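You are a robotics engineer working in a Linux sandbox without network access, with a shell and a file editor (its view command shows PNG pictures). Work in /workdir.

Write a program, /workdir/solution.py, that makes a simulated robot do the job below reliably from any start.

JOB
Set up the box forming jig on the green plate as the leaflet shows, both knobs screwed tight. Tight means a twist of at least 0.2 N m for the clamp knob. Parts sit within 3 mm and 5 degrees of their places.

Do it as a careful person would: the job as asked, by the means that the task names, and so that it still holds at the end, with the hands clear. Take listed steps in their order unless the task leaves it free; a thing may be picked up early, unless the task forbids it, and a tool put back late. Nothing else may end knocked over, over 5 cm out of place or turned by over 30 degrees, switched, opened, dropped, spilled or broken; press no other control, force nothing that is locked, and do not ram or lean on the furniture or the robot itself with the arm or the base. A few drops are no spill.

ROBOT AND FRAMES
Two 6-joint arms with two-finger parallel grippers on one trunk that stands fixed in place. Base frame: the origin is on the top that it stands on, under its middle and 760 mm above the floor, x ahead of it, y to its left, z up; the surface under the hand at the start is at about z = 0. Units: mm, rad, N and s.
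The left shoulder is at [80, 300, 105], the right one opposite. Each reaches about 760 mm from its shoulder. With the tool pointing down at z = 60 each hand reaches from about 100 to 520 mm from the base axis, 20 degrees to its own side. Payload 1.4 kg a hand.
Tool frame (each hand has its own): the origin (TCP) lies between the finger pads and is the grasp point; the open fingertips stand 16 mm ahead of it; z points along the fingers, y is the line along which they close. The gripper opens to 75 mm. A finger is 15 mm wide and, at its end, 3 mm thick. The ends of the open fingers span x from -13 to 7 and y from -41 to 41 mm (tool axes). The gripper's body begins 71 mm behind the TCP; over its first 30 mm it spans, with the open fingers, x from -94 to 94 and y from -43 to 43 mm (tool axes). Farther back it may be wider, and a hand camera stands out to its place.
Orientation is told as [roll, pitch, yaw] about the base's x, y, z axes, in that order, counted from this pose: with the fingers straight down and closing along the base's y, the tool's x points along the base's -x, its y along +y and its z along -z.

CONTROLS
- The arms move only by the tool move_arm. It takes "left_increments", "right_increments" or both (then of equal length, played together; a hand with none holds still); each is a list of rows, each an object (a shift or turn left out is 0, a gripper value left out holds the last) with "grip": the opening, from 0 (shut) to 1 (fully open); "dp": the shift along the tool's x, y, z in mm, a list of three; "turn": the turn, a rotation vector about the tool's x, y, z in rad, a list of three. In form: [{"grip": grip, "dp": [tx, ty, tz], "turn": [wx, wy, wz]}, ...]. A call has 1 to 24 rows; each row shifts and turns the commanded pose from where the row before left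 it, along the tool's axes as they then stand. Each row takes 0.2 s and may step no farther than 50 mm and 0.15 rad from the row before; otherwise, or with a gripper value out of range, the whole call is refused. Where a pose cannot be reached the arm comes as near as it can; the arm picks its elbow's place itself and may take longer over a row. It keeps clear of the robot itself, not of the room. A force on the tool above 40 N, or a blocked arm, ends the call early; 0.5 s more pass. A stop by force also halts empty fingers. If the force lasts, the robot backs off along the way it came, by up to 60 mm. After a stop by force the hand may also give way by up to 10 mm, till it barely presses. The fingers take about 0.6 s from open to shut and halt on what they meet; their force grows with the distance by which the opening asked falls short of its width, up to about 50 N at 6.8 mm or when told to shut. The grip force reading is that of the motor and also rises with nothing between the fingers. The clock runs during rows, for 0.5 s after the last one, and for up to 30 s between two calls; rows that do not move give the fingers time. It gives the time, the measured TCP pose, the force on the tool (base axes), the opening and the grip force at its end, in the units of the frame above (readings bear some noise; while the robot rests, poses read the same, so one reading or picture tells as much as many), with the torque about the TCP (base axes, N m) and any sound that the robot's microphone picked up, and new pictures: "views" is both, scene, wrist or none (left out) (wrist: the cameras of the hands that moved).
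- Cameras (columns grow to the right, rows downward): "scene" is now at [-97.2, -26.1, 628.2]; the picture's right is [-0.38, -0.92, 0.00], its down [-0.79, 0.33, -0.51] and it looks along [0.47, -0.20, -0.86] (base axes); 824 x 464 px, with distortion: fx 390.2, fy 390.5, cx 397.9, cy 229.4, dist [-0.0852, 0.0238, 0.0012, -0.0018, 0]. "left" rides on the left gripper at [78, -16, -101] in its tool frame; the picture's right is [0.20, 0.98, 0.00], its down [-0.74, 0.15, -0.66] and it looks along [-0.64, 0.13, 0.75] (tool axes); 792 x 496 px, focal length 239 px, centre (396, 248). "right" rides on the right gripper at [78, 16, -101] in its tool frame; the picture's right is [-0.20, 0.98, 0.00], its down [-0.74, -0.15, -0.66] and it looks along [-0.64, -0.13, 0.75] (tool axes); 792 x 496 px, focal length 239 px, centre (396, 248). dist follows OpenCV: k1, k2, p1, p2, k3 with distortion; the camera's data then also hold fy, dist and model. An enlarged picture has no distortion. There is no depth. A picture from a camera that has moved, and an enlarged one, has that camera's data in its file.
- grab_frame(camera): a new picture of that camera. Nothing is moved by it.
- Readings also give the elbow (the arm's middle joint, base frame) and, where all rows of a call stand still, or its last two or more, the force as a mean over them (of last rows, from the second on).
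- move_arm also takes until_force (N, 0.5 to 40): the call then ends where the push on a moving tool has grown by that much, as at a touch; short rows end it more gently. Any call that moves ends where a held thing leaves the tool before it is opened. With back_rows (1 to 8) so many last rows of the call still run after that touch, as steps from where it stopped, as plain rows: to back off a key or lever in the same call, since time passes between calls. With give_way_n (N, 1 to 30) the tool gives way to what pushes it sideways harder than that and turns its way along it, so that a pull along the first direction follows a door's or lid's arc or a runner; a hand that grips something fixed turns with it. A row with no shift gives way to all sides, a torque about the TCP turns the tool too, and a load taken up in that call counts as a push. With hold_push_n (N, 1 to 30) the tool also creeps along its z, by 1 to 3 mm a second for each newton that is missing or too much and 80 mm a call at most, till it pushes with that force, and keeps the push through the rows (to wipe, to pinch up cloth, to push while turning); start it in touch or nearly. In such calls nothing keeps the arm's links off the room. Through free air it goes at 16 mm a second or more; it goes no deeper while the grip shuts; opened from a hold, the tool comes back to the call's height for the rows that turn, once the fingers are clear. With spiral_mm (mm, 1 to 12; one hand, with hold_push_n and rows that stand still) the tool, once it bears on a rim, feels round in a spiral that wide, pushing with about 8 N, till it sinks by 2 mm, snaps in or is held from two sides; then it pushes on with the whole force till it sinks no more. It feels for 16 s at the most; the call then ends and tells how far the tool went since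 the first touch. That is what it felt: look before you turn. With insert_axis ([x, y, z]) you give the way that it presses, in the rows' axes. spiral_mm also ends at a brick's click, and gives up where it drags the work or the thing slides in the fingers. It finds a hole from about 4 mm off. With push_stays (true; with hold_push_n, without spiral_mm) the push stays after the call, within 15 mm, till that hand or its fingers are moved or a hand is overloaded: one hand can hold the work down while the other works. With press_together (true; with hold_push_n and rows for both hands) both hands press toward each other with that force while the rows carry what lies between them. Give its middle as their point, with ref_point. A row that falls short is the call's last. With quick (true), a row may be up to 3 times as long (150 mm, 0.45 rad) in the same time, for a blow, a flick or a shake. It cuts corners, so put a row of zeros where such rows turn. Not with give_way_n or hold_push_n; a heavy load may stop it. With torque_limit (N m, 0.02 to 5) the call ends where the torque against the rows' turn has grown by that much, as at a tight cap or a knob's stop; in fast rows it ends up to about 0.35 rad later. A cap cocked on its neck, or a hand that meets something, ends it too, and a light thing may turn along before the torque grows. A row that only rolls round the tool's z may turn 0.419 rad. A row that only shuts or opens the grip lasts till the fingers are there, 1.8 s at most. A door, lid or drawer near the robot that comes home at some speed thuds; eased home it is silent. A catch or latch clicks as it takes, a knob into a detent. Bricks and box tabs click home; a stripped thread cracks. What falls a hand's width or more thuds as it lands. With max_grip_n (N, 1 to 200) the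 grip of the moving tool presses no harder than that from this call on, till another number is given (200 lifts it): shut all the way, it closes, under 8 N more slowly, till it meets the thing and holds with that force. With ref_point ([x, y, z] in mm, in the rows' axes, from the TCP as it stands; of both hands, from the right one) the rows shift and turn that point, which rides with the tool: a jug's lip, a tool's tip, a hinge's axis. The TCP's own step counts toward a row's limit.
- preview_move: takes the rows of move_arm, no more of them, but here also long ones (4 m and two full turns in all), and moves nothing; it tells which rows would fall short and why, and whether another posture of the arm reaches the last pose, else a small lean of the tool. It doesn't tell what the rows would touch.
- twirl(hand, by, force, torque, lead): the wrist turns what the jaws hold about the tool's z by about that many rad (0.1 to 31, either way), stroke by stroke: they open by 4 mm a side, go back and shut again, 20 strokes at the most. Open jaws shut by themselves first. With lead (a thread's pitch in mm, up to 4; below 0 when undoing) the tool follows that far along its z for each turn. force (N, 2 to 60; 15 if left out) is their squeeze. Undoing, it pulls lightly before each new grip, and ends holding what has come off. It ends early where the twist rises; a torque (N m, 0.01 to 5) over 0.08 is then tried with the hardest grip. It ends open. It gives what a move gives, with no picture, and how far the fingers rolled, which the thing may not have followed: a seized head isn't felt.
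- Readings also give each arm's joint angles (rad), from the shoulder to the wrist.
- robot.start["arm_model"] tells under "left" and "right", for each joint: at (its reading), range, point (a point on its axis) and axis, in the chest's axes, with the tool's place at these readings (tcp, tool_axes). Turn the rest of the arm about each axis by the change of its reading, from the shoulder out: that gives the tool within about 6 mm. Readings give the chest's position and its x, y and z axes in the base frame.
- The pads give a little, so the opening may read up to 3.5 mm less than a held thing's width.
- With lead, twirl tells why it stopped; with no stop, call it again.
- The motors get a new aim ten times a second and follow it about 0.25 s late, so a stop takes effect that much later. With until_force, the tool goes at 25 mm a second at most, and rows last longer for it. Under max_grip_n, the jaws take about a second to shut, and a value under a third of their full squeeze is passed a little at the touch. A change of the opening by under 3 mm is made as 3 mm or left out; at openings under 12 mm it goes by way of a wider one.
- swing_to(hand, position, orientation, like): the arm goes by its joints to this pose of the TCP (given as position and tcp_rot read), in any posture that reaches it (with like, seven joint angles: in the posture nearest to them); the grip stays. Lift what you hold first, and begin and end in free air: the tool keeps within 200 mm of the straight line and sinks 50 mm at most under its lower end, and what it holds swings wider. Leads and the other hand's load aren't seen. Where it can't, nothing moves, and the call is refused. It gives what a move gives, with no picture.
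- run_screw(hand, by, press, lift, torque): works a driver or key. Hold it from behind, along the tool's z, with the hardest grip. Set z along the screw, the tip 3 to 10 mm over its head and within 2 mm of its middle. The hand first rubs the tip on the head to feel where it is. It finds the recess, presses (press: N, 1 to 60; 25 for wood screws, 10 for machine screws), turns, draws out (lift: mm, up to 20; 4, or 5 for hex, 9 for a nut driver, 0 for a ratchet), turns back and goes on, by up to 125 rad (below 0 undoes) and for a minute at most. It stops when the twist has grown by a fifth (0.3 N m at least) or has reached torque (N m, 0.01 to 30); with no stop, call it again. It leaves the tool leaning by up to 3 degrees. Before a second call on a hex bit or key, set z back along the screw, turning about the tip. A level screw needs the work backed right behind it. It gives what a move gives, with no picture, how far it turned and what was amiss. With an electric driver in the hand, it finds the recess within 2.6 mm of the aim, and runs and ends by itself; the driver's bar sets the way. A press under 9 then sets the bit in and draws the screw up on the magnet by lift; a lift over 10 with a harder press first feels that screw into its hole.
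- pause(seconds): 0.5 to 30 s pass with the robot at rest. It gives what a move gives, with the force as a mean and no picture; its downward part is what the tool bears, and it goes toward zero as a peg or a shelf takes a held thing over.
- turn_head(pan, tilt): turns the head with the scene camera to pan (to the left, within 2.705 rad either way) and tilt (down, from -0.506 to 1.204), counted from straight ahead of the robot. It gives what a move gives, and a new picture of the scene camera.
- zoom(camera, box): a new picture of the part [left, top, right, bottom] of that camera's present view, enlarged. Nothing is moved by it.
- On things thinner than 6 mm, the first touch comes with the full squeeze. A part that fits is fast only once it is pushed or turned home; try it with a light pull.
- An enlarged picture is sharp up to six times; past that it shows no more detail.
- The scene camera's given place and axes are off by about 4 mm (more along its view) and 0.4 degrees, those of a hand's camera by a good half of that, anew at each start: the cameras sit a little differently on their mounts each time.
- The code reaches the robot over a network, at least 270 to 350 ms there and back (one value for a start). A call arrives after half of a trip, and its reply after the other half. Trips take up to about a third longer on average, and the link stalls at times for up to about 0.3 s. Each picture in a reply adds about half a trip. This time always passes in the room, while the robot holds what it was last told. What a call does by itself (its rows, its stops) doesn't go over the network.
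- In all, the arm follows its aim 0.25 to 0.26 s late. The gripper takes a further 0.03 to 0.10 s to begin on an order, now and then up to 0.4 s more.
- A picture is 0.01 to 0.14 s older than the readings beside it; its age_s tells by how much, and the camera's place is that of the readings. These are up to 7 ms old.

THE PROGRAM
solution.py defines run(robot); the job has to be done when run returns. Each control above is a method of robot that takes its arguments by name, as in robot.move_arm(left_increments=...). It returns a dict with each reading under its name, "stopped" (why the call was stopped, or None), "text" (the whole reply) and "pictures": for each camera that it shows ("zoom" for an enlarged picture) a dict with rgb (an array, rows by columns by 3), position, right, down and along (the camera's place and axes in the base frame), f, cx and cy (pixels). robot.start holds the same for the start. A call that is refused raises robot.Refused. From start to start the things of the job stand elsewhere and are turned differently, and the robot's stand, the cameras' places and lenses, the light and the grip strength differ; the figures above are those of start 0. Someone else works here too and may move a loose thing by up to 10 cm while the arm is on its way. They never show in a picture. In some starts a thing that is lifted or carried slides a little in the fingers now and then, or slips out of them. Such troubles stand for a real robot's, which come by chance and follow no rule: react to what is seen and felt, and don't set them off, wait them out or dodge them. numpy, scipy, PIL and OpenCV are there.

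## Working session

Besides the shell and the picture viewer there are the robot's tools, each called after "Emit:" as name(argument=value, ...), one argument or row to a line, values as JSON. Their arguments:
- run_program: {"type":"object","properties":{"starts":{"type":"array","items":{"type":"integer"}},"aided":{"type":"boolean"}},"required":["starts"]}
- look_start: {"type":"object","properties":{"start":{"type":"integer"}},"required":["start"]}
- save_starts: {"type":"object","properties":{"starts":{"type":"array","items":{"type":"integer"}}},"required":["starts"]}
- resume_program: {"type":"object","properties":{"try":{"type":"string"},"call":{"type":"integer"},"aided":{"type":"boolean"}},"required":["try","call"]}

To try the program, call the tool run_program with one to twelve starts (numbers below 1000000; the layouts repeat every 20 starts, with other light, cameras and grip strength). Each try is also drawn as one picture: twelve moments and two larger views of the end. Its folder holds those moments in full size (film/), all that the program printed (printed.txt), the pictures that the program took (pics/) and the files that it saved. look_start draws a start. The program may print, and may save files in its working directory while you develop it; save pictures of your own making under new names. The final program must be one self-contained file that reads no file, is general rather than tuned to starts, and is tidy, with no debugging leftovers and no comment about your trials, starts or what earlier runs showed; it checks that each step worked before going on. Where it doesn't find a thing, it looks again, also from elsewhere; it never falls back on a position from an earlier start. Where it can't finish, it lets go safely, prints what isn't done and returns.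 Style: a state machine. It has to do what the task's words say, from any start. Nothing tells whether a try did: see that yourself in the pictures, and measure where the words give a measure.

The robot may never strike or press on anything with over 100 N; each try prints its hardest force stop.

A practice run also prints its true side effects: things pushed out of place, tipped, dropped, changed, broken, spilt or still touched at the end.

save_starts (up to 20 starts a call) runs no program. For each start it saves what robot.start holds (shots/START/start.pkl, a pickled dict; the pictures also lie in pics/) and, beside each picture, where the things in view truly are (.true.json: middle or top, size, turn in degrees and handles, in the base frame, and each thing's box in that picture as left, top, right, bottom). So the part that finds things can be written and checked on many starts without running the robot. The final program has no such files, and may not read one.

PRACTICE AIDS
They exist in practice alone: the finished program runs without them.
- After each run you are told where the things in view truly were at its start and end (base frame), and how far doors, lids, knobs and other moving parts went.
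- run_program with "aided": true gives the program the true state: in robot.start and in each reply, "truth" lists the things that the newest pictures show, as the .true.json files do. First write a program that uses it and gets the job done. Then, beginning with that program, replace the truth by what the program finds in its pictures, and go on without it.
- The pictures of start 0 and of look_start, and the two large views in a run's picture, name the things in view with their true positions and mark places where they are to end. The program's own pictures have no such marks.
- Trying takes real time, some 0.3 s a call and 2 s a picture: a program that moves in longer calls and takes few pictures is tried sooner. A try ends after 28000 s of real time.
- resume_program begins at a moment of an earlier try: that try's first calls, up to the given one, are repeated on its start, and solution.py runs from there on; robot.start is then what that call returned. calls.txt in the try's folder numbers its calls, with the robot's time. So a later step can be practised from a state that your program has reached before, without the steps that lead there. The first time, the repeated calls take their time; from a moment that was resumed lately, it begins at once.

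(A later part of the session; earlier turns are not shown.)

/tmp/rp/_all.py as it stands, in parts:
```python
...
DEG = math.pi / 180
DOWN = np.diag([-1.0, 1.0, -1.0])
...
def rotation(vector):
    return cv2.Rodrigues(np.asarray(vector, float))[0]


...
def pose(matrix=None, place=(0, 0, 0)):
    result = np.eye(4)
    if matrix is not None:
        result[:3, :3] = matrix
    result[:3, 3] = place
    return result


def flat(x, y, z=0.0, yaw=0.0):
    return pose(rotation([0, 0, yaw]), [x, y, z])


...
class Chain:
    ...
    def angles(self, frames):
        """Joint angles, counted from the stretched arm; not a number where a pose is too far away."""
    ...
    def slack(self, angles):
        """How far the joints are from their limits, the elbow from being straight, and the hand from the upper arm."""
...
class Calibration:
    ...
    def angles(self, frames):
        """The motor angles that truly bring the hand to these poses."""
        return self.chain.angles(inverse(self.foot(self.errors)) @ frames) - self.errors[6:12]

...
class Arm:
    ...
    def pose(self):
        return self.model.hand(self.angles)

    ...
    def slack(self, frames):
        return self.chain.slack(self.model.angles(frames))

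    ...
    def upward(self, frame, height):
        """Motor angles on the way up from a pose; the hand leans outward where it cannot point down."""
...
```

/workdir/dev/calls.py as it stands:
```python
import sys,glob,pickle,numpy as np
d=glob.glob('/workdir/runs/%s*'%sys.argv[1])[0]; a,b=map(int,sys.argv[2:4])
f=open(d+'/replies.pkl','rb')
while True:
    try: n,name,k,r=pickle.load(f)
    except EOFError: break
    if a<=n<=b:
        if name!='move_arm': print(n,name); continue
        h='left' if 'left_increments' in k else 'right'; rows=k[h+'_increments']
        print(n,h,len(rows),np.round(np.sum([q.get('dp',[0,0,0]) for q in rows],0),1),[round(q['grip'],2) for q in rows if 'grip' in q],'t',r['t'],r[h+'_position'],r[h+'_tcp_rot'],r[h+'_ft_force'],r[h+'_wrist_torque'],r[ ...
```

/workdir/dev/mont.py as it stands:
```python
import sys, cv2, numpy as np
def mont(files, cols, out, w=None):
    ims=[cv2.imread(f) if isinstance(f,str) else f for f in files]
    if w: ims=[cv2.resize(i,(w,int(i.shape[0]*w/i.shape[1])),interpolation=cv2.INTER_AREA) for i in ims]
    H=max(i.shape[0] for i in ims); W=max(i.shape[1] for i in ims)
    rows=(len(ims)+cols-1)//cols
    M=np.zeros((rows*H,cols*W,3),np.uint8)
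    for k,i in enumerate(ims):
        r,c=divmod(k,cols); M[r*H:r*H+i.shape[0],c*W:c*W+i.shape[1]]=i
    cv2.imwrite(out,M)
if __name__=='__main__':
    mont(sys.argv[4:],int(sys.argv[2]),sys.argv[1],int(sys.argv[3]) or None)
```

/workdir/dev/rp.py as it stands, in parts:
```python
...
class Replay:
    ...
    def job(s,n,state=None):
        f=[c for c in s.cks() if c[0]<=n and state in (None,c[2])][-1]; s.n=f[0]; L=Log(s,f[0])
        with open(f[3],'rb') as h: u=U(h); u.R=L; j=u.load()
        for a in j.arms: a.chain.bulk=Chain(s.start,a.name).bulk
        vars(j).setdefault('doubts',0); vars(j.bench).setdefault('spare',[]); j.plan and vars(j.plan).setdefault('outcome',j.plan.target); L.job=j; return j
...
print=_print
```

```bash
cd /workdir && cat dev/dev.py dev/rp.py dev/chaos.py dev/sum.sh
```

```text
# ---------------------------------------------------------------- development wrapper
import sys, pickle, time, os, glob, traceback
np.set_printoptions(linewidth=200, suppress=True, precision=1)
np.set_printoptions(legacy='1.25')
def dg(t): return np.concatenate([t[:3], t[3:] / DEG])
class Log:
    def __init__(s, robot, n0=0):
        s.r = robot; s.start = robot.start; s.last = robot.start; s.Refused = robot.Refused; s.n = n0; s.notes = []
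    def __getattr__(s, name):
        def f(**k):
            r = getattr(s.r, name)(**k); s.n += 1
            if 'replay' not in vars(type(s.r)):
                with open('replies.pkl', 'ab') as f: pickle.dump((s.n, name, k, {q: ({c: {a: b for a, b in p.items() if a != 'rgb'} for c, p in v.items()} if q == 'pictures' else v) for q, v in r.items()}), f)
            if 'left_position' in r or 'right_position' in r: s.last = {**s.last, **r}
            odd = {q: v for q, v in r.items() if v and 'joints allow' not in q and not q.startswith(('left_', 'right_', 'chest', 'head')) and q not in ('t', 'text', 'pictures', 'truth')}
            if odd: say('   #%d %s' % (s.n, name), str(odd.get('stopped') or odd)[:110])
            return r
        return f
class P(pickle.Pickler):
    def persistent_id(s, o):
        if isinstance(o, Log): return ('robot',)
        if isinstance(o, type) and globals().get(o.__name__) is o and o.__module__ == __name__: return ('class', o.__name__)
        if isinstance(o, Shape):
            for k, v in SHAPES.items():
                if v is o: return ('shape', k)
        if isinstance(o, Fit): return ('none',)
class U(pickle.Unpickler):
    def persistent_load(s, p):
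        return {'robot': lambda: s.R, 'class': lambda: globals()[p[1]], 'shape': lambda: SHAPES[p[1]], 'none': lambda: None}[p[0]]()
OUT = []
def say(*a):
    with open('log.txt', 'a') as f: print(*a, file=f)
def overlay(fits, name):
    pics = list(dict.fromkeys(p for fit in fits for p, _ in fit.views)); ims = []
    for pic in pics:
        k = 2 if pic.size[0] < 1000 else 1
        im = cv2.resize(pic.rgb[..., ::-1], None, fx=k, fy=k, interpolation=cv2.INTER_CUBIC).copy()
        for s in [s for fit in fits for s in fit.sights if s.picture is pic]:
            px = s.locate()[0]; sure = s.sure
            for p, u in zip(px, sure):
                cv2.circle(im, tuple((((p + 0.5) * k - 0.5) * 16).round().astype(int)), 16, (0, 255, 0) if u > 0.5 else (0, 0, 255), -1, cv2.LINE_AA, 4)
        cv2.imwrite(name + 'z' * len(ims) + '.jpg', im, [cv2.IMWRITE_JPEG_QUALITY, 85]); ims.append(im)
def sup(fit, *b): return '%.2f/%d' % fit.support(*b)
_look = Bench.look
def look(self, arm, focus=None, *a, **k):
    t0 = time.process_time(); J = self.robot.job
    V = _look(self, arm, focus, *a, **k); C = V.mapping
    n = self.robot.n; overlay([V.fit] + ([V.grasp] if arm.load else []), 'v%03d' % n)
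    line = '  v%d %.1fs plate %s C %s' % (n, time.process_time() - t0, sup(V.fit, self.plate), dg(difference(C @ arm.pose, arm.pose)))
    if focus: line += ' focus %s at %s tilt %.1f' % (sup(V.fit, focus), focus.pose[:3, 3], tilt_of(focus.pose) / DEG)
    if focus and J.state == 'release': line += ' seat %s' % dg(difference(focus.pose, J.plan.outcome))
    if arm.load: line += ' held %s slip %s off %s' % (sup(V.grasp), dg(difference(arm.load.pose @ inverse(arm.load.taken), np.eye(4))), dg(difference(inverse(C) @ arm.pose @ arm.load.pose, J.plan.target)))
    low = ['%s:%s' % (getattr(b, 'kind', 'plate'), sup(V.fit, b)) for b in V.fit.bodies if V.fit.support(b)[0] < 0.4 and V.fit.support(b)[1] > 30]
    say(line, 'LOW' if low else '', *low)
    return V
Bench.look = look
_spot = Bench.spot
def spot(self, finder, *a, **k):
    t0 = time.process_time(); old = list(self.loose); _spot(self, finder, *a, **k)
    f = Fit([(finder.picture, finder.camera)], self.jig() + self.loose, {finder.camera: spread(0.01, 0.01, 0.001, 0.001)}).solve(0); overlay([f], 's%03d' % self.robot.n)
    tr = self.robot.last.get('truth') or []
    say('  s%d %.1fs plate' % (self.robot.n, time.process_time() - t0), self.plate.pose[:3, 3], '%.1f' % (yaw_of(self.plate.pose) / DEG), *['| %s %s t%.0f q%.2f' % (p.kind, p.pose[:3, 3].round(), tilt_of(p.pose) / DEG, getattr(finder, 'Q', {}).get(p.pose[:3, 3].round().tobytes(), 0)) for p in self.loose if p not in old],
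        'MISSING' * any(self.missing(k) for k in PINCHES), *[k for k in PINCHES if self.missing(k)])
    say('  seated', *[sup(f, b) for b in self.jig()])
Bench.spot = spot
_quality = Finder.quality
def quality(self, kind, body, fit):
    q = _quality(self, kind, body, fit); vars(self).setdefault('Q', {}).setdefault(body.pose[:3, 3].round().tobytes(), q); return q
Finder.quality = quality
_twist = Job.twist
def twist(self, arm, friction):
    T = []; play = arm.play
    def spy(*a, **k):
        r = play(*a, **k); T.append(arm.torque - friction); return r
    arm.play = spy
    try: return _twist(self, arm, friction)
    finally: del arm.play; say('  twists', np.round(np.array(T[:-1]) * 100), 'friction %.2f' % friction)
Job.twist = twist
_print = print
def print(*a, **k):
    if not k: say('!!', *a)
    if sys.exc_info()[0] and not issubclass(sys.exc_info()[0], Setback): say(traceback.format_exc())
    _print(*a, **k)
_step = Job.step
def step(self):
    R = self.robot; R.job = self
    with open('ck%03d_%s.pkl' % (R.n, self.state), 'wb') as f: P(f).dump(self)
    st = self.state; say('#%d t=%.0f %s' % (R.n, R.last['t'], st)); t0 = time.process_time()
    _step(self)
    if st in ('choose', 'approach') and self.state in ('approach', 'grip') and self.plan:
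        T = self.plan; say('%s %s %s cost %.1f w %s steep %.0f from %s to %s %s %.1fs' % ('==' if st == 'choose' else '  =', T.part.kind, T.arm.name, T.cost, T.width, math.acos(min(1, -(T.part.pose @ T.grasp)[2, 2])) / DEG, T.part.pose[:3, 3], T.target[:3, 3], 'slot' if T.slot else 'STAGE', time.process_time() - t0))
    if st in ('insert', 'thread') and self.plan.arm.load: say('  height %.1f' % self.height(), R.last[self.plan.arm.name + '_ft_force'])
Job.step = step
def run(robot):
    R = Log(robot)
    if RESUME:
        d, n = RESUME; R.n = n
        with open(sorted(glob.glob('/workdir/runs/%s*/ck%03d_*.pkl' % (d, n)), key=os.path.getmtime)[-1], 'rb') as f:
            u = U(f); u.R = R; job = u.load()
        for a in job.arms: a.chain.bulk = Chain(pickle.load(open('/workdir/shots/0/start.pkl', 'rb')), a.name).bulk
        vars(job).setdefault('doubts', 0); vars(job.bench).setdefault('spare', []); job.plan and vars(job.plan).setdefault('outcome', job.plan.target)
    else: job = Job(R)
    R.job = job
    try: (experiment if EXPERIMENT else Job.run)(job)
    finally: say('end t=%.0f calls %d' % (R.last['t'], R.n))
"""Replay tool: from rp import *; looks(run) yields (job, arm, focus, pictures...)"""
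import sys,os,glob,pickle,json,re,types
import numpy as np, cv2
sys.path.insert(0,'/workdir/dev')
from mont import mont
code=''.join(open(f).read() for f in sorted(glob.glob('/workdir/src/[a-z]_*.py'))+['/workdir/dev/dev.py'])+'\nRESUME=None;EXPERIMENT=False\n'
os.makedirs('/tmp/rp',exist_ok=True); os.chdir('/tmp/rp'); open('/tmp/rp/_all.py','w').write(code)
exec(compile(code,'/tmp/rp/_all.py','exec'),globals())
class Refused(Exception): pass
class Diverged(Exception): pass
class Replay:
    replay=True; Refused=Refused
    def __init__(s,d):
        s.d=d=glob.glob('/workdir/runs/%s*'%d)[0]; s.R={}
        files=[f for f in sorted(glob.glob(d+'/pics/*.png'),key=lambda f:int(f.split('/')[-1].split('_')[0])) if '/000_' not in f]
        s.old=not os.path.exists(d+'/replies.pkl')
        if s.old:
            for l in open(d+'/calls.txt'):
                w=l.split(); r={}; k={}
                if w[3] in('grab_frame','zoom','turn_head'):
                    f=files.pop(0); c=f.split('_')[-1][:-4]; r={'pictures':{c:{**json.load(open(f[:-3]+'json')),'file':f}}}; k={'camera':c}
                s.R[int(w[0])]=(w[3],k,r)
        with open('/dev/null' if s.old else d+'/replies.pkl','rb') as f:
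            while True:
                try: n,name,k,r=pickle.load(f)
                except EOFError: break
                for c,p in (r.get('pictures') or {}).items(): p['file']=files.pop(0); assert c in p['file'].split('/')[-1]
                s.R[n]=(name,k,r)
        s.start=pickle.load(open('/workdir/shots/%d/start.pkl'%(int(d.split('start')[-1])%20),'rb')); s.n=0
    def reply(s,n):
        r=dict(s.R[n][2]); r['pictures']={c:{**p,'rgb':cv2.imread(p['file'])[...,::-1].copy()} for c,p in (r.get('pictures') or {}).items()}
        return r
    def __getattr__(s,name):
        def f(**k):
            s.n+=1
            if s.R[s.n][0]!=name: raise Diverged('%d: %s, was %s'%(s.n,name,s.R[s.n][0]))
            return s.reply(s.n)
        return f
    def cks(s): return sorted((int(m.group(1)),os.path.getmtime(f),m.group(2),f) for f in glob.glob(s.d+'/ck*.pkl') for m in [re.search(r'ck(\d+)_(\w+)',f)])
    def job(s,n,state=None):
        f=[c for c in s.cks() if c[0]<=n and state in (None,c[2])][-1]; s.n=f[0]; L=Log(s,f[0])
        with open(f[3],'rb') as h: u=U(h); u.R=L; j=u.load()
        for a in j.arms: a.chain.bulk=Chain(s.start,a.name).bulk
        vars(j).setdefault('doubts',0); vars(j.bench).setdefault('spare',[]); j.plan and vars(j.plan).setdefault('outcome',j.plan.target); L.job=j; return j
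    def at_look(s,n):
        """job as it was when the picture of call n (grab_frame) was asked for"""
        while s.R[n][0]=='zoom': n-=1
        j=s.job(n-1)
        for m in range(s.n+1,n):
            if s.R[m][0]=='move_arm':
                for a in j.arms:
                    if a.name+'_increments' in s.R[m][1]: a.note(s.R[m][2])
        s.n=j.robot.n=n-1
        if s.old:
            a=[a for a in j.arms if a.name==s.R[n][1]['camera']][0]; a.angles=a.chain.angles(Picture(s.reply(n)['pictures'][a.name]).told@inverse(a.model.mount))
            if j.state=='approach': a.width=j.plan.width+PLAY
        return j,[a for a in j.arms if a.name==s.R[n][1]['camera']][0]
def relook(R,n):
    j,a=R.at_look(n); b=j.bench; focus=j.plan.part if j.state in('approach','grip','release') else None
    if j.state=='release':
        focus.pose=j.plan.outcome; focus.loosen(2,3,3,3); b.loose.append(focus); a.width=a.load.width+PLAY; a.load=None
    if j.state=='tighten':
        focus=next(s for s in b.slots if s.part and not s.done).part; focus.doubt=spread(.5,4,.5,14); a.width=42
    return j,a,focus,b.look(a,focus)
def looks_of(R,kind):
    k=None; st=None
    for l in open(R.d+'/log.txt'):
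        m=re.match(r'== (\w+)',l); k=m.group(1) if m else k
        m=re.match(r'#\d+ t=\d+ (\w+)',l); st=m.group(1) if m else st
        m=re.match(r'  v(\d+)',l)
        if m and k==kind: yield int(m.group(1)),st
def tail():
    print_=_print; print_(open('/tmp/rp/log.txt').read(),end=''); os.remove('/tmp/rp/log.txt')
if os.path.exists('log.txt'): os.remove('log.txt')
print=_print


def experiment(job):
    """Practice only: lets parts fall on purpose, to try the recovery."""
    rng = np.random.default_rng(int(abs(job.robot.start['pictures']['scene']['rgb'].astype(int).sum())))
    todo = {'lift': {'stick': 1}, 'carry': {rng.choice(['block', 'fence', 'knob', 'former']): 1}}
    say('chaos', todo)
    def drop(arm):
        say('!! INJECTED drop of', arm.load.kind, 'at', arm.pose[:3, 3])
        width, arm.load = arm.width, None
        arm.grip(width + 6); arm.grip(0)
        raise Setback('the part has left the hand (injected)')
    grip, play = Job.grip, Arm.play
    def grip2(self):
        r = grip(self)
        if todo['lift'].pop(self.plan.part.kind, 0): drop(self.plan.arm)
        return r
    def play2(self, rows, **k):
        if job.state == 'carry' and self.load and len(rows) > 3 and todo['carry'].pop(self.load.kind, 0):
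            play(self, rows[:int(len(rows) * rng.uniform(0.3, 1.0)) + 1], **k); drop(self)
        return play(self, rows, **k)
    Job.grip, Arm.play = grip2, play2
    job.run()
#!/bin/bash
# sum.sh PREFIX : one line per run and its setbacks
for d in /workdir/runs/$1*; do
 echo "$(basename $d): retries $(grep -c ' retry' $d/log.txt) stages $(grep -c '^==.*STAGE' $d/log.txt) meet $(grep -c 'out of reach' $d/log.txt) twists $(grep twists $d/log.txt | sed -E 's/.* ([-0-9]+)\. ?\].*/\1/' | tr '\n' ' ') $(tail -1 $d/log.txt)"
 awk '/^== /{k=$2} /^#/{n=$1} /^!! /{print "     " n, k, $0}' $d/log.txt | grep -v "is set up" | sed 's/!! Setback in state//' | cut -c1-130
done
```

```bash
cd /workdir && cat dev/knobfit.py; cat /tmp/q4.py; ls dev /tmp/*.py | head -80
```

```text
exec(open('/workdir/dev/rp.py').read())
def knob2(rb=7.3,zb=8.5,zl=9.0,zt=20.2,R=12.92,A=0.6,rh=3.0,Rt=12.92,z0=0.0,Rs=13.2,wl=0.7,sides=0.0):
    shape = Shape()
    shape.post(0, 0, 12, (zl+.3, 20)); shape.post(0, 0, rb-.5, (0.2, zl+.3))
    turns = np.arange(48) * math.pi / 24
    out = np.stack([np.cos(turns), np.sin(turns), 0 * turns], 1)
    for z, facing, weight, r in ((zt, 1, 1.0, Rt), (zl, -1, wl, R)):
        radius = r - A * np.cos(8 * turns)
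        way = unit(np.cross(UP, out) * radius[:, None] + out * (8*A * np.sin(8 * turns))[:, None])
        shape.add(out * radius[:, None] + UP * z, way, (UP * facing, np.cross(way, UP)), weight)
    shape.lathe(0, 0, [(0, rb), (zb, rb)])
    shape.lathe(0, 0, [(zl+1, Rs), (19, Rs)], 0.6)
    shape.ring(0, 0, z0, rb, -1, wall=True)
    shape.ring(0, 0, z0, rh, -1, pitch=1.2)
    shape.paint('dark', np.concatenate([circle(10.5, 20.2, 10), circle(5, 20.2, 4)]), UP)
    shape.paint('dark', np.concatenate([circle(11, zl, 8), circle(5, 0, 6)]), -UP)
    shape.paint_round('dark', 12.5, [14]); shape.paint_round('dark', rb, [2])
    return shape
def zoomed(R,n):
    j,a=R.at_look(n); cam=Body(None,a.model.camera(a.angles)); pic=Picture(R.reply(n)['pictures']['zoom'])
    return j,a,cam,pic
def draw(fit,label=''):
    pic=fit.views[0][0]; im=(255*(pic.rgb[...,::-1]/255.)**0.6).astype(np.uint8).copy()
    c=None
    for s in fit.sights:
        px=s.locate()[0]; c=px.mean(0).astype(int)
        for p,u in zip(px,s.sure): cv2.circle(im,tuple((p*16).round().astype(int)),16,(0,255,0) if u>.5 else (0,0,255),-1,cv2.LINE_AA,4)
    c=np.clip(c if c is not None else pic.size//2,150,pic.size-150); im=im[c[1]-150:c[1]+150,c[0]-150:c[0]+150].copy()
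    cv2.putText(im,label,(3,14),0,.45,(0,255,255),1); return im
exec(open('/workdir/dev/rp.py').read())
for d in sorted(glob.glob('/workdir/runs/02[0-3]_*')):
    L=open(d+'/log.txt').read().split('\n')
    idx=[i for i,l in enumerate(L) if l.startswith('== former')]
    if not idx or not os.path.exists(d+'/replies.pkl'): continue
    i=idx[-1]; hand=L[i].split()[2]
    j=next((k for k in range(i,len(L)) if re.match(r'#\d+ t=\d+ release',L[k])),None)
    if not j: continue
    n=int(L[j].split()[0][1:]); off=[l for l in L[i:j] if ' off ' in l][-1]; m=int(off.split()[0][1:])
    seat=L[j+1].split('seat')[-1]
    Rr={}
    f=open(d+'/replies.pkl','rb')
    while True:
        try: q,name,k,r=pickle.load(f)
        except EOFError: break
        if name=='move_arm': Rr[q]=(k,r)
    p=lambda q: np.array(Rr[q][1][hand+'_position'])
    base=max(q for q in Rr if q<m)
    print(d[-12:],hand,'off',off.split('off')[-1][:18],'moves',*[np.round(p(q)-p(base),1) for q in Rr if m<q<=n+1],'seat',seat[:18], 'yaw',Rr[base][1][hand+'_tcp_rot'][2])
/tmp/_src.py
/tmp/a.py
/tmp/b.py
/tmp/c1.py
/tmp/c2.py
/tmp/c3.py
/tmp/c4.py
/tmp/c5.py
/tmp/c6.py
/tmp/c7.py
/tmp/c8.py
/tmp/g1.py
/tmp/g2.py
/tmp/k1.py
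/tmp/k2.py
/tmp/k3.py
/tmp/k4.py
/tmp/k5.py
/tmp/l1.py
/tmp/l2.py
/tmp/l3.py
/tmp/q1.py
/tmp/q2.py
/tmp/q3.py
/tmp/q4.py
/tmp/q5.py
/tmp/q6.py
/tmp/q7.py
/tmp/q8.py
/tmp/q9.py
/tmp/s1.py
/tmp/s2.py
/tmp/s3.py
/tmp/s4.py
/tmp/s5.py

dev:
base.py
calls.py
cams.pkl
chaos.py
col.py
dev.py
e1.py
e2.py
e3.py
e4.py
e5.py
exp1.py
exp2.py
exp3.py
exp4.py
exp5.py
exp6.py
exp7.py
explib.py
f1.py
f2.py
f3.py
f4.py
f5.py
geo.py
k1.py
k2.py
knobfit.py
logw.py
m.py
mont.py
old_arm.py
p1.py
par5.pkl
rp.py
sum.sh
t1.py
t2.py
t3.py
t4.py
t5.py
t6.py
t7.py
```

```bash
cd /workdir && sed -i 's/02\[0-3\]_\*/02[0-4]_*/' /tmp/q4.py && python3 /tmp/q4.py 2>&1 | cut -c1-230 | tail -22
```

```text
/021_start61 right off  [-0.5 -0.2  5.8 - moves [ 1.1  1.3 -4.9] [ 1.5  1.5 -3.5] seat  [ 0.7  1.1 -1.3   yaw 1.501
/021_start68 right off  [ 0.3 -0.7  5.9   moves [-0.4  0.4  1. ] [0.2 0.1 0.6] [0.3 1.  0.7] [ 0.3  2.2 -6.8] [ 0.8  2.9 -6.4] seat  [ 0.3  0.1 -1.7   yaw -1.576
/021_start76 right off  [-0.4 -0.2  5.5 - moves [ 0.8  1.9 -5.7] [ 0.7  1.6 -5.5] seat  [ 0.3  0.7 -1.4   yaw 1.583
/021_start78 right off  [-0.2  0.6  5.4   moves [ 0.9 -1.  -6.4] [ 1.  -0.6 -6.3] seat  [ 1.1 -1.3 -1.1   yaw 1.548
/021_start79 right off  [-0.   0.1  5.3 - moves [ 0.  -1.1 -6. ] [ 0.  -0.8 -5.9] seat  [ 0.1  0.2 -1.3   yaw 1.553
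/021_start92 right off  [ 0.7  0.5  7.    moves [ 0.3  0.6 -8.1] [ 0.2  0.4 -8.5] seat  [ 1.2  0.1 -1.2   yaw 1.585
/021_start95 right off  [ 0.5 -0.2  5.6   moves [ 0.   0.3 -6.6] [ 0.4 -0.2 -6.5] seat  [ 0.4  0.1 -1.6   yaw 1.543
/021_start97 right off  [-0.2 -0.4  4.2 - moves [ 0.4  0.8 -5. ] [ 0.2  0.7 -5. ] seat  [ 0.5  0.3 -1.4   yaw 1.517
023_start115 right off  [0.3 0.2 5.8 0.1  moves [ 0.3 -1.2 -6.7] [ 0.2 -1.2 -7.1] seat    #722 move_arm { yaw 1.555
023_start118 right off  [-0.1  0.4  5.5   moves [ 1.5  0.8 -6.5] [ 3.   1.  -5.6] seat  [ 1.8  0.8 -1.2   yaw 1.552
023_start135 right off  [ 0.1 -0.   5.8   moves [ 0.  -0.6 -6.4] [ 0.5 -1.2 -5.9] seat  [ 0.1 -0.6 -1.7   yaw 1.545
/023_start80 right off  [ 0.2 -0.2  5.4 - moves [ 0.   0.4 -5.9] [ 0.9  1.6 -6.1] seat  [ 1.  -0.5 -1.9 - yaw -0.311
/023_start83 right off  [-0.   0.1  3.9   moves [ 0.3 -0.6 -5.1] [-0.5 -0.5 -5.1] seat  [ 0.2 -0.1 -2.  - yaw 0.107
/023_start90 right off  [-0.4 -0.4  4.9 - moves [ 0.9 -0.5 -6.1] [ 2.5  1.4 -6.3] seat  [ 1.1 -0.1 -1.9 - yaw 0.203
/023_start93 right off  [ 0.3  0.1  5.9   moves [ 1.6  0.5 -6.9] [ 1.1  0.8 -6.8] seat  [ 1.5  0.4 -2.4 - yaw 0.048
/023_start98 right off  [ 0.5  0.1  5.4 - moves [-0.1  0.3 -6.6] [ 1.   0.4 -6.3] seat  [ 0.7 -0.6 -1.2   yaw 1.551
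024_start101 right off  [-0.2  0.1  0.7 - moves [ 0.8  1.1 -1.9] [ 1.   1.3 -0.3] seat  [ 0.6  0.9 -1.3   yaw 1.499
024_start102 right off  [ 0.1 -0.6  0.4   moves [ 0.4  1.6 -0.8] [ 0.4  1.7 -0.8] seat  [ 0.8  0.1 -1.3   yaw 1.561
024_start107 right off  [-0.4 -0.1  1.6   moves [ 1.4  1.4 -1.2] [ 1.7  1.2 -1. ] seat  [ 1.4  0.7 -1.3   yaw 1.48
024_start108 right off  [-0.   0.7  1.2   moves [ 1.4 -1.1 -1.7] [ 2.3 -0.9 -1.3] seat  [ 1.  -0.2 -2.5 - yaw -1.583
024_start112 right off  [-0.1  0.2  1.4 - moves [ 1.3  1.3 -2.1] [ 1.8  0.8 -1.9] seat  [ 1.3  1.6 -1.4   yaw 1.592
024_start114 right off  [-0.1 -0.1 28.5   moves [  0.2   0.4 -11.8] [ -0.4   0.3 -23.9] [  0.1   0.3 -29. ] [  0.    0.4 -29. ] seat  [ 0.1  0.  -0.4 - yaw -0.773
```

```bash
cd /workdir && grep -v 'stops so far' runs/024_start104/log.txt | grep -n 'out of reach' | head -3; grep -v 'stops so far' runs/024_start104/log.txt | awk '/out of reach/ && !d {d=NR} {a[NR]=$0} END {for(i=d-25;i<=d+8;i++) print substr(a[i],1,220)}'
```

```text
370:!! Setback in state survey: the way is out of reach
373:!! Setback in state survey: the way is out of reach
376:!! Setback in state survey: the way is out of reach
  seated 0.05/393 0.14/120 0.13/117 0.21/140 0.28/143 0.17/140 0.11/138 0.36/77
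  v612 0.3s plate 0.75/200 C [ 0.7  0.1 -0.2  0.1 -0.  -0.1] 
  s612 6.1s plate [244.  -67.2  -0. ] 8.7 MISSING knob
  seated 0.65/316 0.79/128 0.84/117 0.65/134 0.35/146 0.57/132 0.81/150 0.78/83
  v614 0.3s plate 0.79/156 C [ 1.2  0.9  0.3 -0.  -0.1  0.1] 
  s614 5.6s plate [244.  -67.2  -0. ] 8.7 MISSING knob
  seated 0.79/156 0.83/117 0.00/0 0.00/0 0.81/134 0.76/24 0.84/71 0.00/0
  v616 0.1s plate 0.00/0 C [ 0.  0.  0. -0.  0.  0.] 
  s616 6.0s plate [244.  -67.2  -0. ] 8.7 MISSING knob
  seated 0.00/0 0.00/0 0.00/0 0.00/0 0.00/0 0.00/0 0.00/0 0.00/0
  v618 0.3s plate 0.69/112 C [ 0.7  0.1 -0.6  0.1  0.  -0. ] 
  s618 6.4s plate [244.  -67.2  -0. ] 8.7 MISSING knob
  seated 0.33/295 0.09/123 0.34/117 0.15/125 0.58/145 0.64/140 0.65/157 0.63/88
  v620 0.4s plate 0.68/238 C [ 1.   1.4  0.1  0.2 -0.   0.3] 
  s620 6.2s plate [244.  -67.2  -0. ] 8.7 | knob [221. 282.  22.] t97 q0.39 
  seated 0.66/239 0.79/130 0.78/86 0.84/3 0.78/151 0.80/114 0.84/150 0.59/86
#620 t=1454 choose
== knob left cost 18.7 w 26 steep 37 from [221.4 281.5  21.8] to [304.6 -54.8  10. ] STAGE 7.0s
#620 t=1454 approach
  v624 0.3s plate 0.00/0 C [ 0.5  0.9  0.3  0.1 -0.1  0. ] focus 0.53/135 at [222.2 284.5  29.2] tilt 94.8 
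  s624 6.2s plate [244.  -67.2  -0. ] 8.7 MISSING knob
  seated 0.13/7 0.00/0 0.00/0 0.00/0 0.00/0 0.00/0 0.00/0 0.00/0
!! Setback in state approach: the knob is not where it was
#624 t=1482 recover
#626 t=1493 survey
!! Setback in state survey: the way is out of reach
#626 t=1493 recover
#628 t=1495 survey
!! Setback in state survey: the way is out of reach
#628 t=1495 recover
#630 t=1498 survey
!! Setback in state survey: the way is out of reach
#630 t=1498 recover
#632 t=1500 survey
```

```bash
cd /workdir && cat > /tmp/u1.py <<'E'
exec(open('/workdir/dev/rp.py').read())
R=Replay('024_start104')
j=R.job(626,'survey')
for a in j.arms: a.touching=False; print(a.name,a.parked,a.angles.round(2),a.pose[:3,3],'slack',a.chain.slack(a.angles), a.chain.low.round(2),a.chain.high.round(2))
a=j.arms[0]
np.set_printoptions(precision=2)
here=a.pose
swung = flat(*a.chain.foot, a.outward * 88 * DEG); target=swung @ pose(rotation([0, -25 * DEG, 0]) @ DOWN, [390, 0, 190])
for h in (190,230):
    up=a.upward(here,h); print(up); print(a.chain.slack(up))
print(here.round(2))
E
python3 /tmp/u1.py; python3 dev/calls.py 024_start104 620 630 | cut -c1-220
```

```text
left False [ 0.9 -1.6  1.9  0.2  0.4 -0.6] [220.  262.2 124.1] slack 0.038718949303639255 [-2.6 -3.1 -0.2 -2.9 -1.5 -2.1] [3.  0.5 2.8 0.2 1.5 2. ]
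right True [ 1.6 -1.3  1.1 -0.2 -0.   0.1] [  73.6 -689.   189.6] slack 0.43886652182112074 [-3.  -3.1 -0.2 -2.9 -1.5 -2.1] [2.6 0.5 2.8 0.2 1.5 2.1]
[[ 0.87 -1.58  1.85  0.17  0.38 -0.61]
 [ 0.89 -1.63  1.86  0.16  0.42 -0.55]
 [ 0.91 -1.66  1.86  0.16  0.45 -0.51]
 [ 0.94 -1.71  1.87  0.16  0.49 -0.46]
 [ 0.96 -1.74  1.87  0.17  0.52 -0.42]
 [ 1.   -1.78  1.88  0.16  0.56 -0.35]
 [ 1.04 -1.82  1.9   0.16  0.63 -0.26]
 [ 1.09 -1.86  1.92  0.16  0.7  -0.17]
 [ 1.15 -1.89  1.94  0.18  0.78 -0.06]
 [ 1.17 -1.9   1.94  0.2   0.82  0.  ]
 [ 1.17 -1.91  1.91  0.22  0.82 -0.  ]
 [ 1.17 -1.91  1.89  0.24  0.82 -0.  ]]
[ 0.04  0.05  0.04  0.05  0.04  0.04  0.04  0.04  0.03  0.01 -0.02 -0.04]
[[ 0.87 -1.58  1.85  0.17  0.38 -0.61]
 [ 0.9  -1.65  1.86  0.16  0.43 -0.53]
 [ 0.94 -1.71  1.87  0.16  0.49 -0.46]
 [ 1.   -1.78  1.88  0.16  0.56 -0.35]
 [ 1.05 -1.84  1.9   0.17  0.65 -0.24]
 [ 1.15 -1.89  1.94  0.18  0.78 -0.06]
 [ 1.17 -1.91  1.92  0.21  0.82 -0.  ]
 [ 1.17 -1.91  1.88  0.25  0.82 -0.  ]
 [ 1.17 -1.91  1.84  0.29  0.82 -0.  ]
 [ 1.17 -1.9   1.81  0.32  0.82 -0.01]
 [ 1.17 -1.9   1.76  0.36  0.82 -0.01]
 [ 1.17 -1.9   1.72  0.39  0.82 -0.01]]
[ 0.04  0.04  0.04  0.04  0.04  0.03 -0.01 -0.04 -0.08 -0.12 -0.15 -0.19]
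[[ -0.05   1.     0.05 220.01]
 [  0.8    0.01   0.6  262.18]
 [  0.6    0.07  -0.8  124.15]
 [  0.     0.     0.     1.  ]]
620 grab_frame
621 left 1 [0 0 0] [0.49] t 1478.2 [244.4, 216.9, 135.1] [-0.047, -0.045, -0.403] [0.6, -0.4, 0.7] [0.0, 0.02, -0.03] 37.1 
622 left 15 [17.3  2.3 64.9] [] t 1482.1 [212.5, 249.1, 67.9] [0.03, 0.576, -1.553] [-0.8, 0.9, 2.1] [0.05, 0.04, -0.04] 37.1 
623 grab_frame
624 zoom
625 left 1 [0 0 0] [0.64] t 1490.9 [212.3, 250.0, 67.4] [0.021, 0.585, -1.557] [-0.4, 1.4, -0.2] [-0.03, 0.01, -0.03] 48.0 
626 left 4 [ 28.8   1.2 -41.3] [] t 1492.6 [212.2, 252.3, 118.1] [0.045, 0.574, -1.541] [2.6, -1.8, -0.3] [-0.05, 0.06, -0.02] 48.0 
627 left 1 [0 0 0] [0.79] t 1493.7 [211.9, 252.8, 118.7] [0.049, 0.572, -1.536] [-0.9, 0.3, 0.1] [0.02, -0.03, 0.01] 58.9 
628 left 3 [ 5.9  0.9 -9.1] [] t 1495.2 [213.5, 252.7, 129.2] [0.207, 0.532, -1.447] [1.3, -1.0, 0.2] [0.02, 0.06, -0.01] 58.9 
629 left 1 [0 0 0] [0.93] t 1496.7 [213.0, 252.9, 129.1] [0.213, 0.534, -1.444] [1.2, -0.8, 0.3] [-0.02, 0.05, 0.0] 69.8 
630 left 1 [ 0.2  0.1 -0.3] [] t 1497.8 [213.0, 252.9, 129.1] [0.213, 0.534, -1.444] [0.0, -0.1, 0.9] [0.02, 0.03, 0.03] 69.8 
```

```bash
cd /workdir && grep -v 'stops so far' runs/024_start111/log.txt | awk '/INJECTED drop of former/ && !d {d=NR} {a[NR]=$0} END {for(i=d-3;i<=d+60;i++) print substr(a[i],1,200)}'
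```

```text
#630 t=1139 grip
  v634 0.3s plate 0.82/39 C [ 0.8 -1.   0.8 -0.  -0.2  0. ] focus 0.79/118 at [ 333.4 -394.2    7. ] tilt 0.9 
#639 t=1150 carry
!! INJECTED drop of former at [ 264.7 -176.   105.2]
!! Setback in state carry: the part has left the hand (injected)
#642 t=1156 recover
#644 t=1159 survey
  s650 24.8s plate [ 239.1 -151.2   -0. ] -95.9 | former [ 260. -172.   43.] t25 q0.76 | stick [ 213. -446.    3.] t0 q0.00 MISSING block fence knob
  seated 0.78/184 0.77/110 0.83/117 0.79/122 0.83/134 0.49/72
#650 t=1168 choose
#650 t=1168 search
  s655 18.6s plate [ 239.1 -151.2   -0. ] -95.9 MISSING block fence knob
  seated 0.13/169 0.20/111 0.23/117 0.18/114 0.17/140 0.25/75
  s660 18.9s plate [ 239.1 -151.2   -0. ] -95.9 MISSING block fence knob
  seated 0.12/184 0.17/116 0.17/117 0.22/123 0.13/133 0.26/70
  v663 0.3s plate 0.73/65 C [ 1.9 -1.4 -0.  -0.2 -0.2  0.3] 
  s663 16.1s plate [ 239.1 -151.2   -0. ] -95.9 MISSING block fence knob
  seated 0.63/89 0.66/138 0.83/117 0.81/67 0.75/123 0.61/82
  v665 0.1s plate 0.83/8 C [ 0.7  0.4  0.1  0.  -0.1  0.1] 
  s665 18.2s plate [ 239.1 -151.2   -0. ] -95.9 MISSING block fence knob
  seated 0.83/8 0.29/3 0.00/0 0.00/0 0.00/0 0.00/0
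  v667 0.1s plate 0.00/0 C [ 0. -0.  0. -0. -0. -0.] 
  s667 16.1s plate [ 239.1 -151.2   -0. ] -95.9 MISSING block fence knob
  seated 0.00/0 0.00/0 0.00/0 0.00/0 0.00/0 0.00/0
  v669 0.3s plate 0.79/37 C [ 1.8 -1.5 -1.4  0.1  0.   0.2] 
  s669 16.4s plate [ 239.1 -151.2   -0. ] -95.9 MISSING block fence knob
  seated 0.40/79 0.65/135 0.49/134 0.78/78 0.72/122 0.59/88
  v671 0.2s plate 0.74/56 C [ 0.2 -2.4 -0.4 -0.2  0.2  0.3] 
  s671 16.3s plate [ 239.1 -151.2   -0. ] -95.9 MISSING block fence knob
  seated 0.74/55 0.76/134 0.75/8 0.00/0 0.00/0 0.00/0
  v673 0.1s plate 0.00/0 C [ 0. -0.  0.  0.  0.  0.] 
  s673 16.8s plate [ 239.1 -151.2   -0. ] -95.9 MISSING block fence knob
  seated 0.00/0 0.00/0 0.00/0 0.00/0 0.00/0 0.00/0
  v677 0.3s plate 0.74/109 C [ 3.7 -3.5  0.1 -0.3 -0.4 -0.1] 
  s677 18.4s plate [ 239.1 -151.2   -0. ] -95.9 MISSING block fence knob
  seated 0.74/109 0.73/121 0.76/113 0.00/0 0.86/12 0.00/0
  v679 0.2s plate 0.51/70 C [ 4.3 -3.3  1.6 -0.2 -0.6 -0.2] 
  s679 11.9s plate [ 239.1 -151.2   -0. ] -95.9 | block [ 277. -244.   13.] t10 q0.69 MISSING fence knob
  seated 0.61/43 0.78/39 0.00/0 0.00/0 0.00/0 0.00/0
  v681 0.1s plate 0.00/0 C [-0.  0.  0. -0.  0. -0.] 
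  s681 10.5s plate [ 239.1 -151.2   -0. ] -95.9 MISSING fence knob
  seated 0.00/0 0.00/0 0.00/0 0.00/0 0.00/0 0.00/0
  v683 0.3s plate 0.74/143 C [ 3.1 -3.1  0.  -0.3 -0.2  0.1] 
  s683 11.3s plate [ 239.1 -151.2   -0. ] -95.9 MISSING fence knob
  seated 0.72/149 0.26/102 0.57/132 0.80/104 0.78/136 0.56/63
  v685 0.4s plate 0.54/200 C [ 4.2 -4.2  0.9 -0.1 -0.3 -0.2] 
  s685 10.9s plate [ 239.1 -151.2   -0. ] -95.9 MISSING fence knob
  seated 0.54/200 0.75/76 0.78/122 0.81/72 0.81/84 0.51/56
  v687 0.2s plate 0.76/52 C [ 3.6 -3.8  0.8 -0.3 -0.4 -0.6] 
  s687 10.0s plate [ 239.1 -151.2   -0. ] -95.9 MISSING fence knob
  seated 0.76/52 0.00/0 0.00/0 0.00/0 0.00/0 0.00/0
#687 t=1460 survey
  s692 21.9s plate [ 239.4 -151.7   -0. ] -96.0 | former [ 259. -172.   44.] t25 q0.67 | stick [ 216. -452.    3.] t4 q0.55 | fence [565. 180.  58.] t96 q0.50 MISSING block knob
  seated 0.78/185 0.77/111 0.84/117 0.80/121 0.83/134 0.61/71
#692 t=1477 choose
#692 t=1477 search
  s697 12.1s plate [ 239.4 -151.7   -0. ] -96.0 MISSING block knob
  seated 0.14/168 0.20/112 0.23/117 0.16/113 0.19/140 0.29/75
  s702 12.4s plate [ 239.4 -151.7   -0. ] -96.0 | block [195. -66.  20.] t1 q0.44 MISSING knob
  seated 0.10/165 0.16/116 0.17/40 0.24/122 0.12/133 0.28/70
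  v705 0.3s plate 0.37/154 C [ 0.8 -1.8  0.3 -0.2 -0.1  0.1] LOW plate:0.37/154
  s705 11.5s plate [ 239.4 -151.7   -0. ] -96.0 MISSING block knob
  seated 0.39/160 0.75/137 0.81/117 0.79/72 0.78/116 0.58/83
  v707 0.1s plate 0.00/0 C [ 0. -0.  0. -0.  0.  0.] 
```

```bash
cd /workdir && python3 - <<'E'
import cv2
im=cv2.imread('runs/024_start111/s650.jpg'); print(im.shape)
cv2.imwrite('out/a.png',cv2.resize(im,None,fx=0.75,fy=0.75))
E
grep -v 'stops so far' runs/024_start111/log.txt | grep -B6 '!! Setback' | head -70 | cut -c1-200
```

```text
(1068, 1896, 3)
== block right cost 31.4 w 30 steep 28 from [ 218.6 -343.5   30.5] to [261.6 -83.8  30. ] STAGE 1.3s
#122 t=206 approach
  v125 0.4s plate 0.79/319 C [-0.6  0.2  0.4 -0.1  0.2  0. ] focus 0.60/52 at [ 223.6 -347.    24.3] tilt 108.8 
  = block right cost 28.6 w 30 steep 20 from [ 223.6 -347.    24.3] to [261.6 -83.8  30. ] STAGE 1.6s
#125 t=225 grip
  v128 0.4s plate 0.77/311 C [-0.3  0.   0.1 -0.   0.2  0.1] focus 0.59/61 at [ 223.  -348.1   22.1] tilt 108.4 
!! Setback in state grip: the jaws have missed the block
--
  v346 0.6s plate 0.80/188 C [-0.2  0.2 -0.4 -0.  -0.   0.1] held 0.67/49 slip [ 0.  0. -0.  0.  0.  0.] off [-2.   3.9  9.8 18.1 -1.8  1.8] 
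  v350 0.5s plate 0.80/211 C [-0.7 -0.4  0.8 -0.3  0.   0.2] held 0.72/51 slip [ 0.8  0.1 -1.2  0.   0.  -3.9] off [-0.4  1.5 10.6  0.3  0.9  3.9] 
  v358 0.5s plate 0.79/232 C [-0.4 -0.6  0.4 -0.3  0.   0.1] held 0.71/52 slip [ 0.9  0.2 -1.5 -0.  -0.  -3.7] off [ 0.3  1.6 11.1  0.1 -0.2 -0.5] 
#358 t=580 thread
  height 22.5 [0.5, -0.6, 1.3]
#363 t=591 retry
!! Setback in state retry: the knob does not go in
--
  v630 0.3s plate 0.82/50 C [ 0.5 -1.2  0.7  0.1 -0.2 -0. ] focus 0.79/123 at [ 333.6 -394.1    6.9] tilt 0.8 
  = former right cost 0.0 w 20 steep 1 from [ 333.6 -394.1    6.9] to [ 244. -156.    8.] slot 0.6s
#630 t=1139 grip
  v634 0.3s plate 0.82/39 C [ 0.8 -1.   0.8 -0.  -0.2  0. ] focus 0.79/118 at [ 333.4 -394.2    7. ] tilt 0.9 
#639 t=1150 carry
!! INJECTED drop of former at [ 264.7 -176.   105.2]
!! Setback in state carry: the part has left the hand (injected)
```

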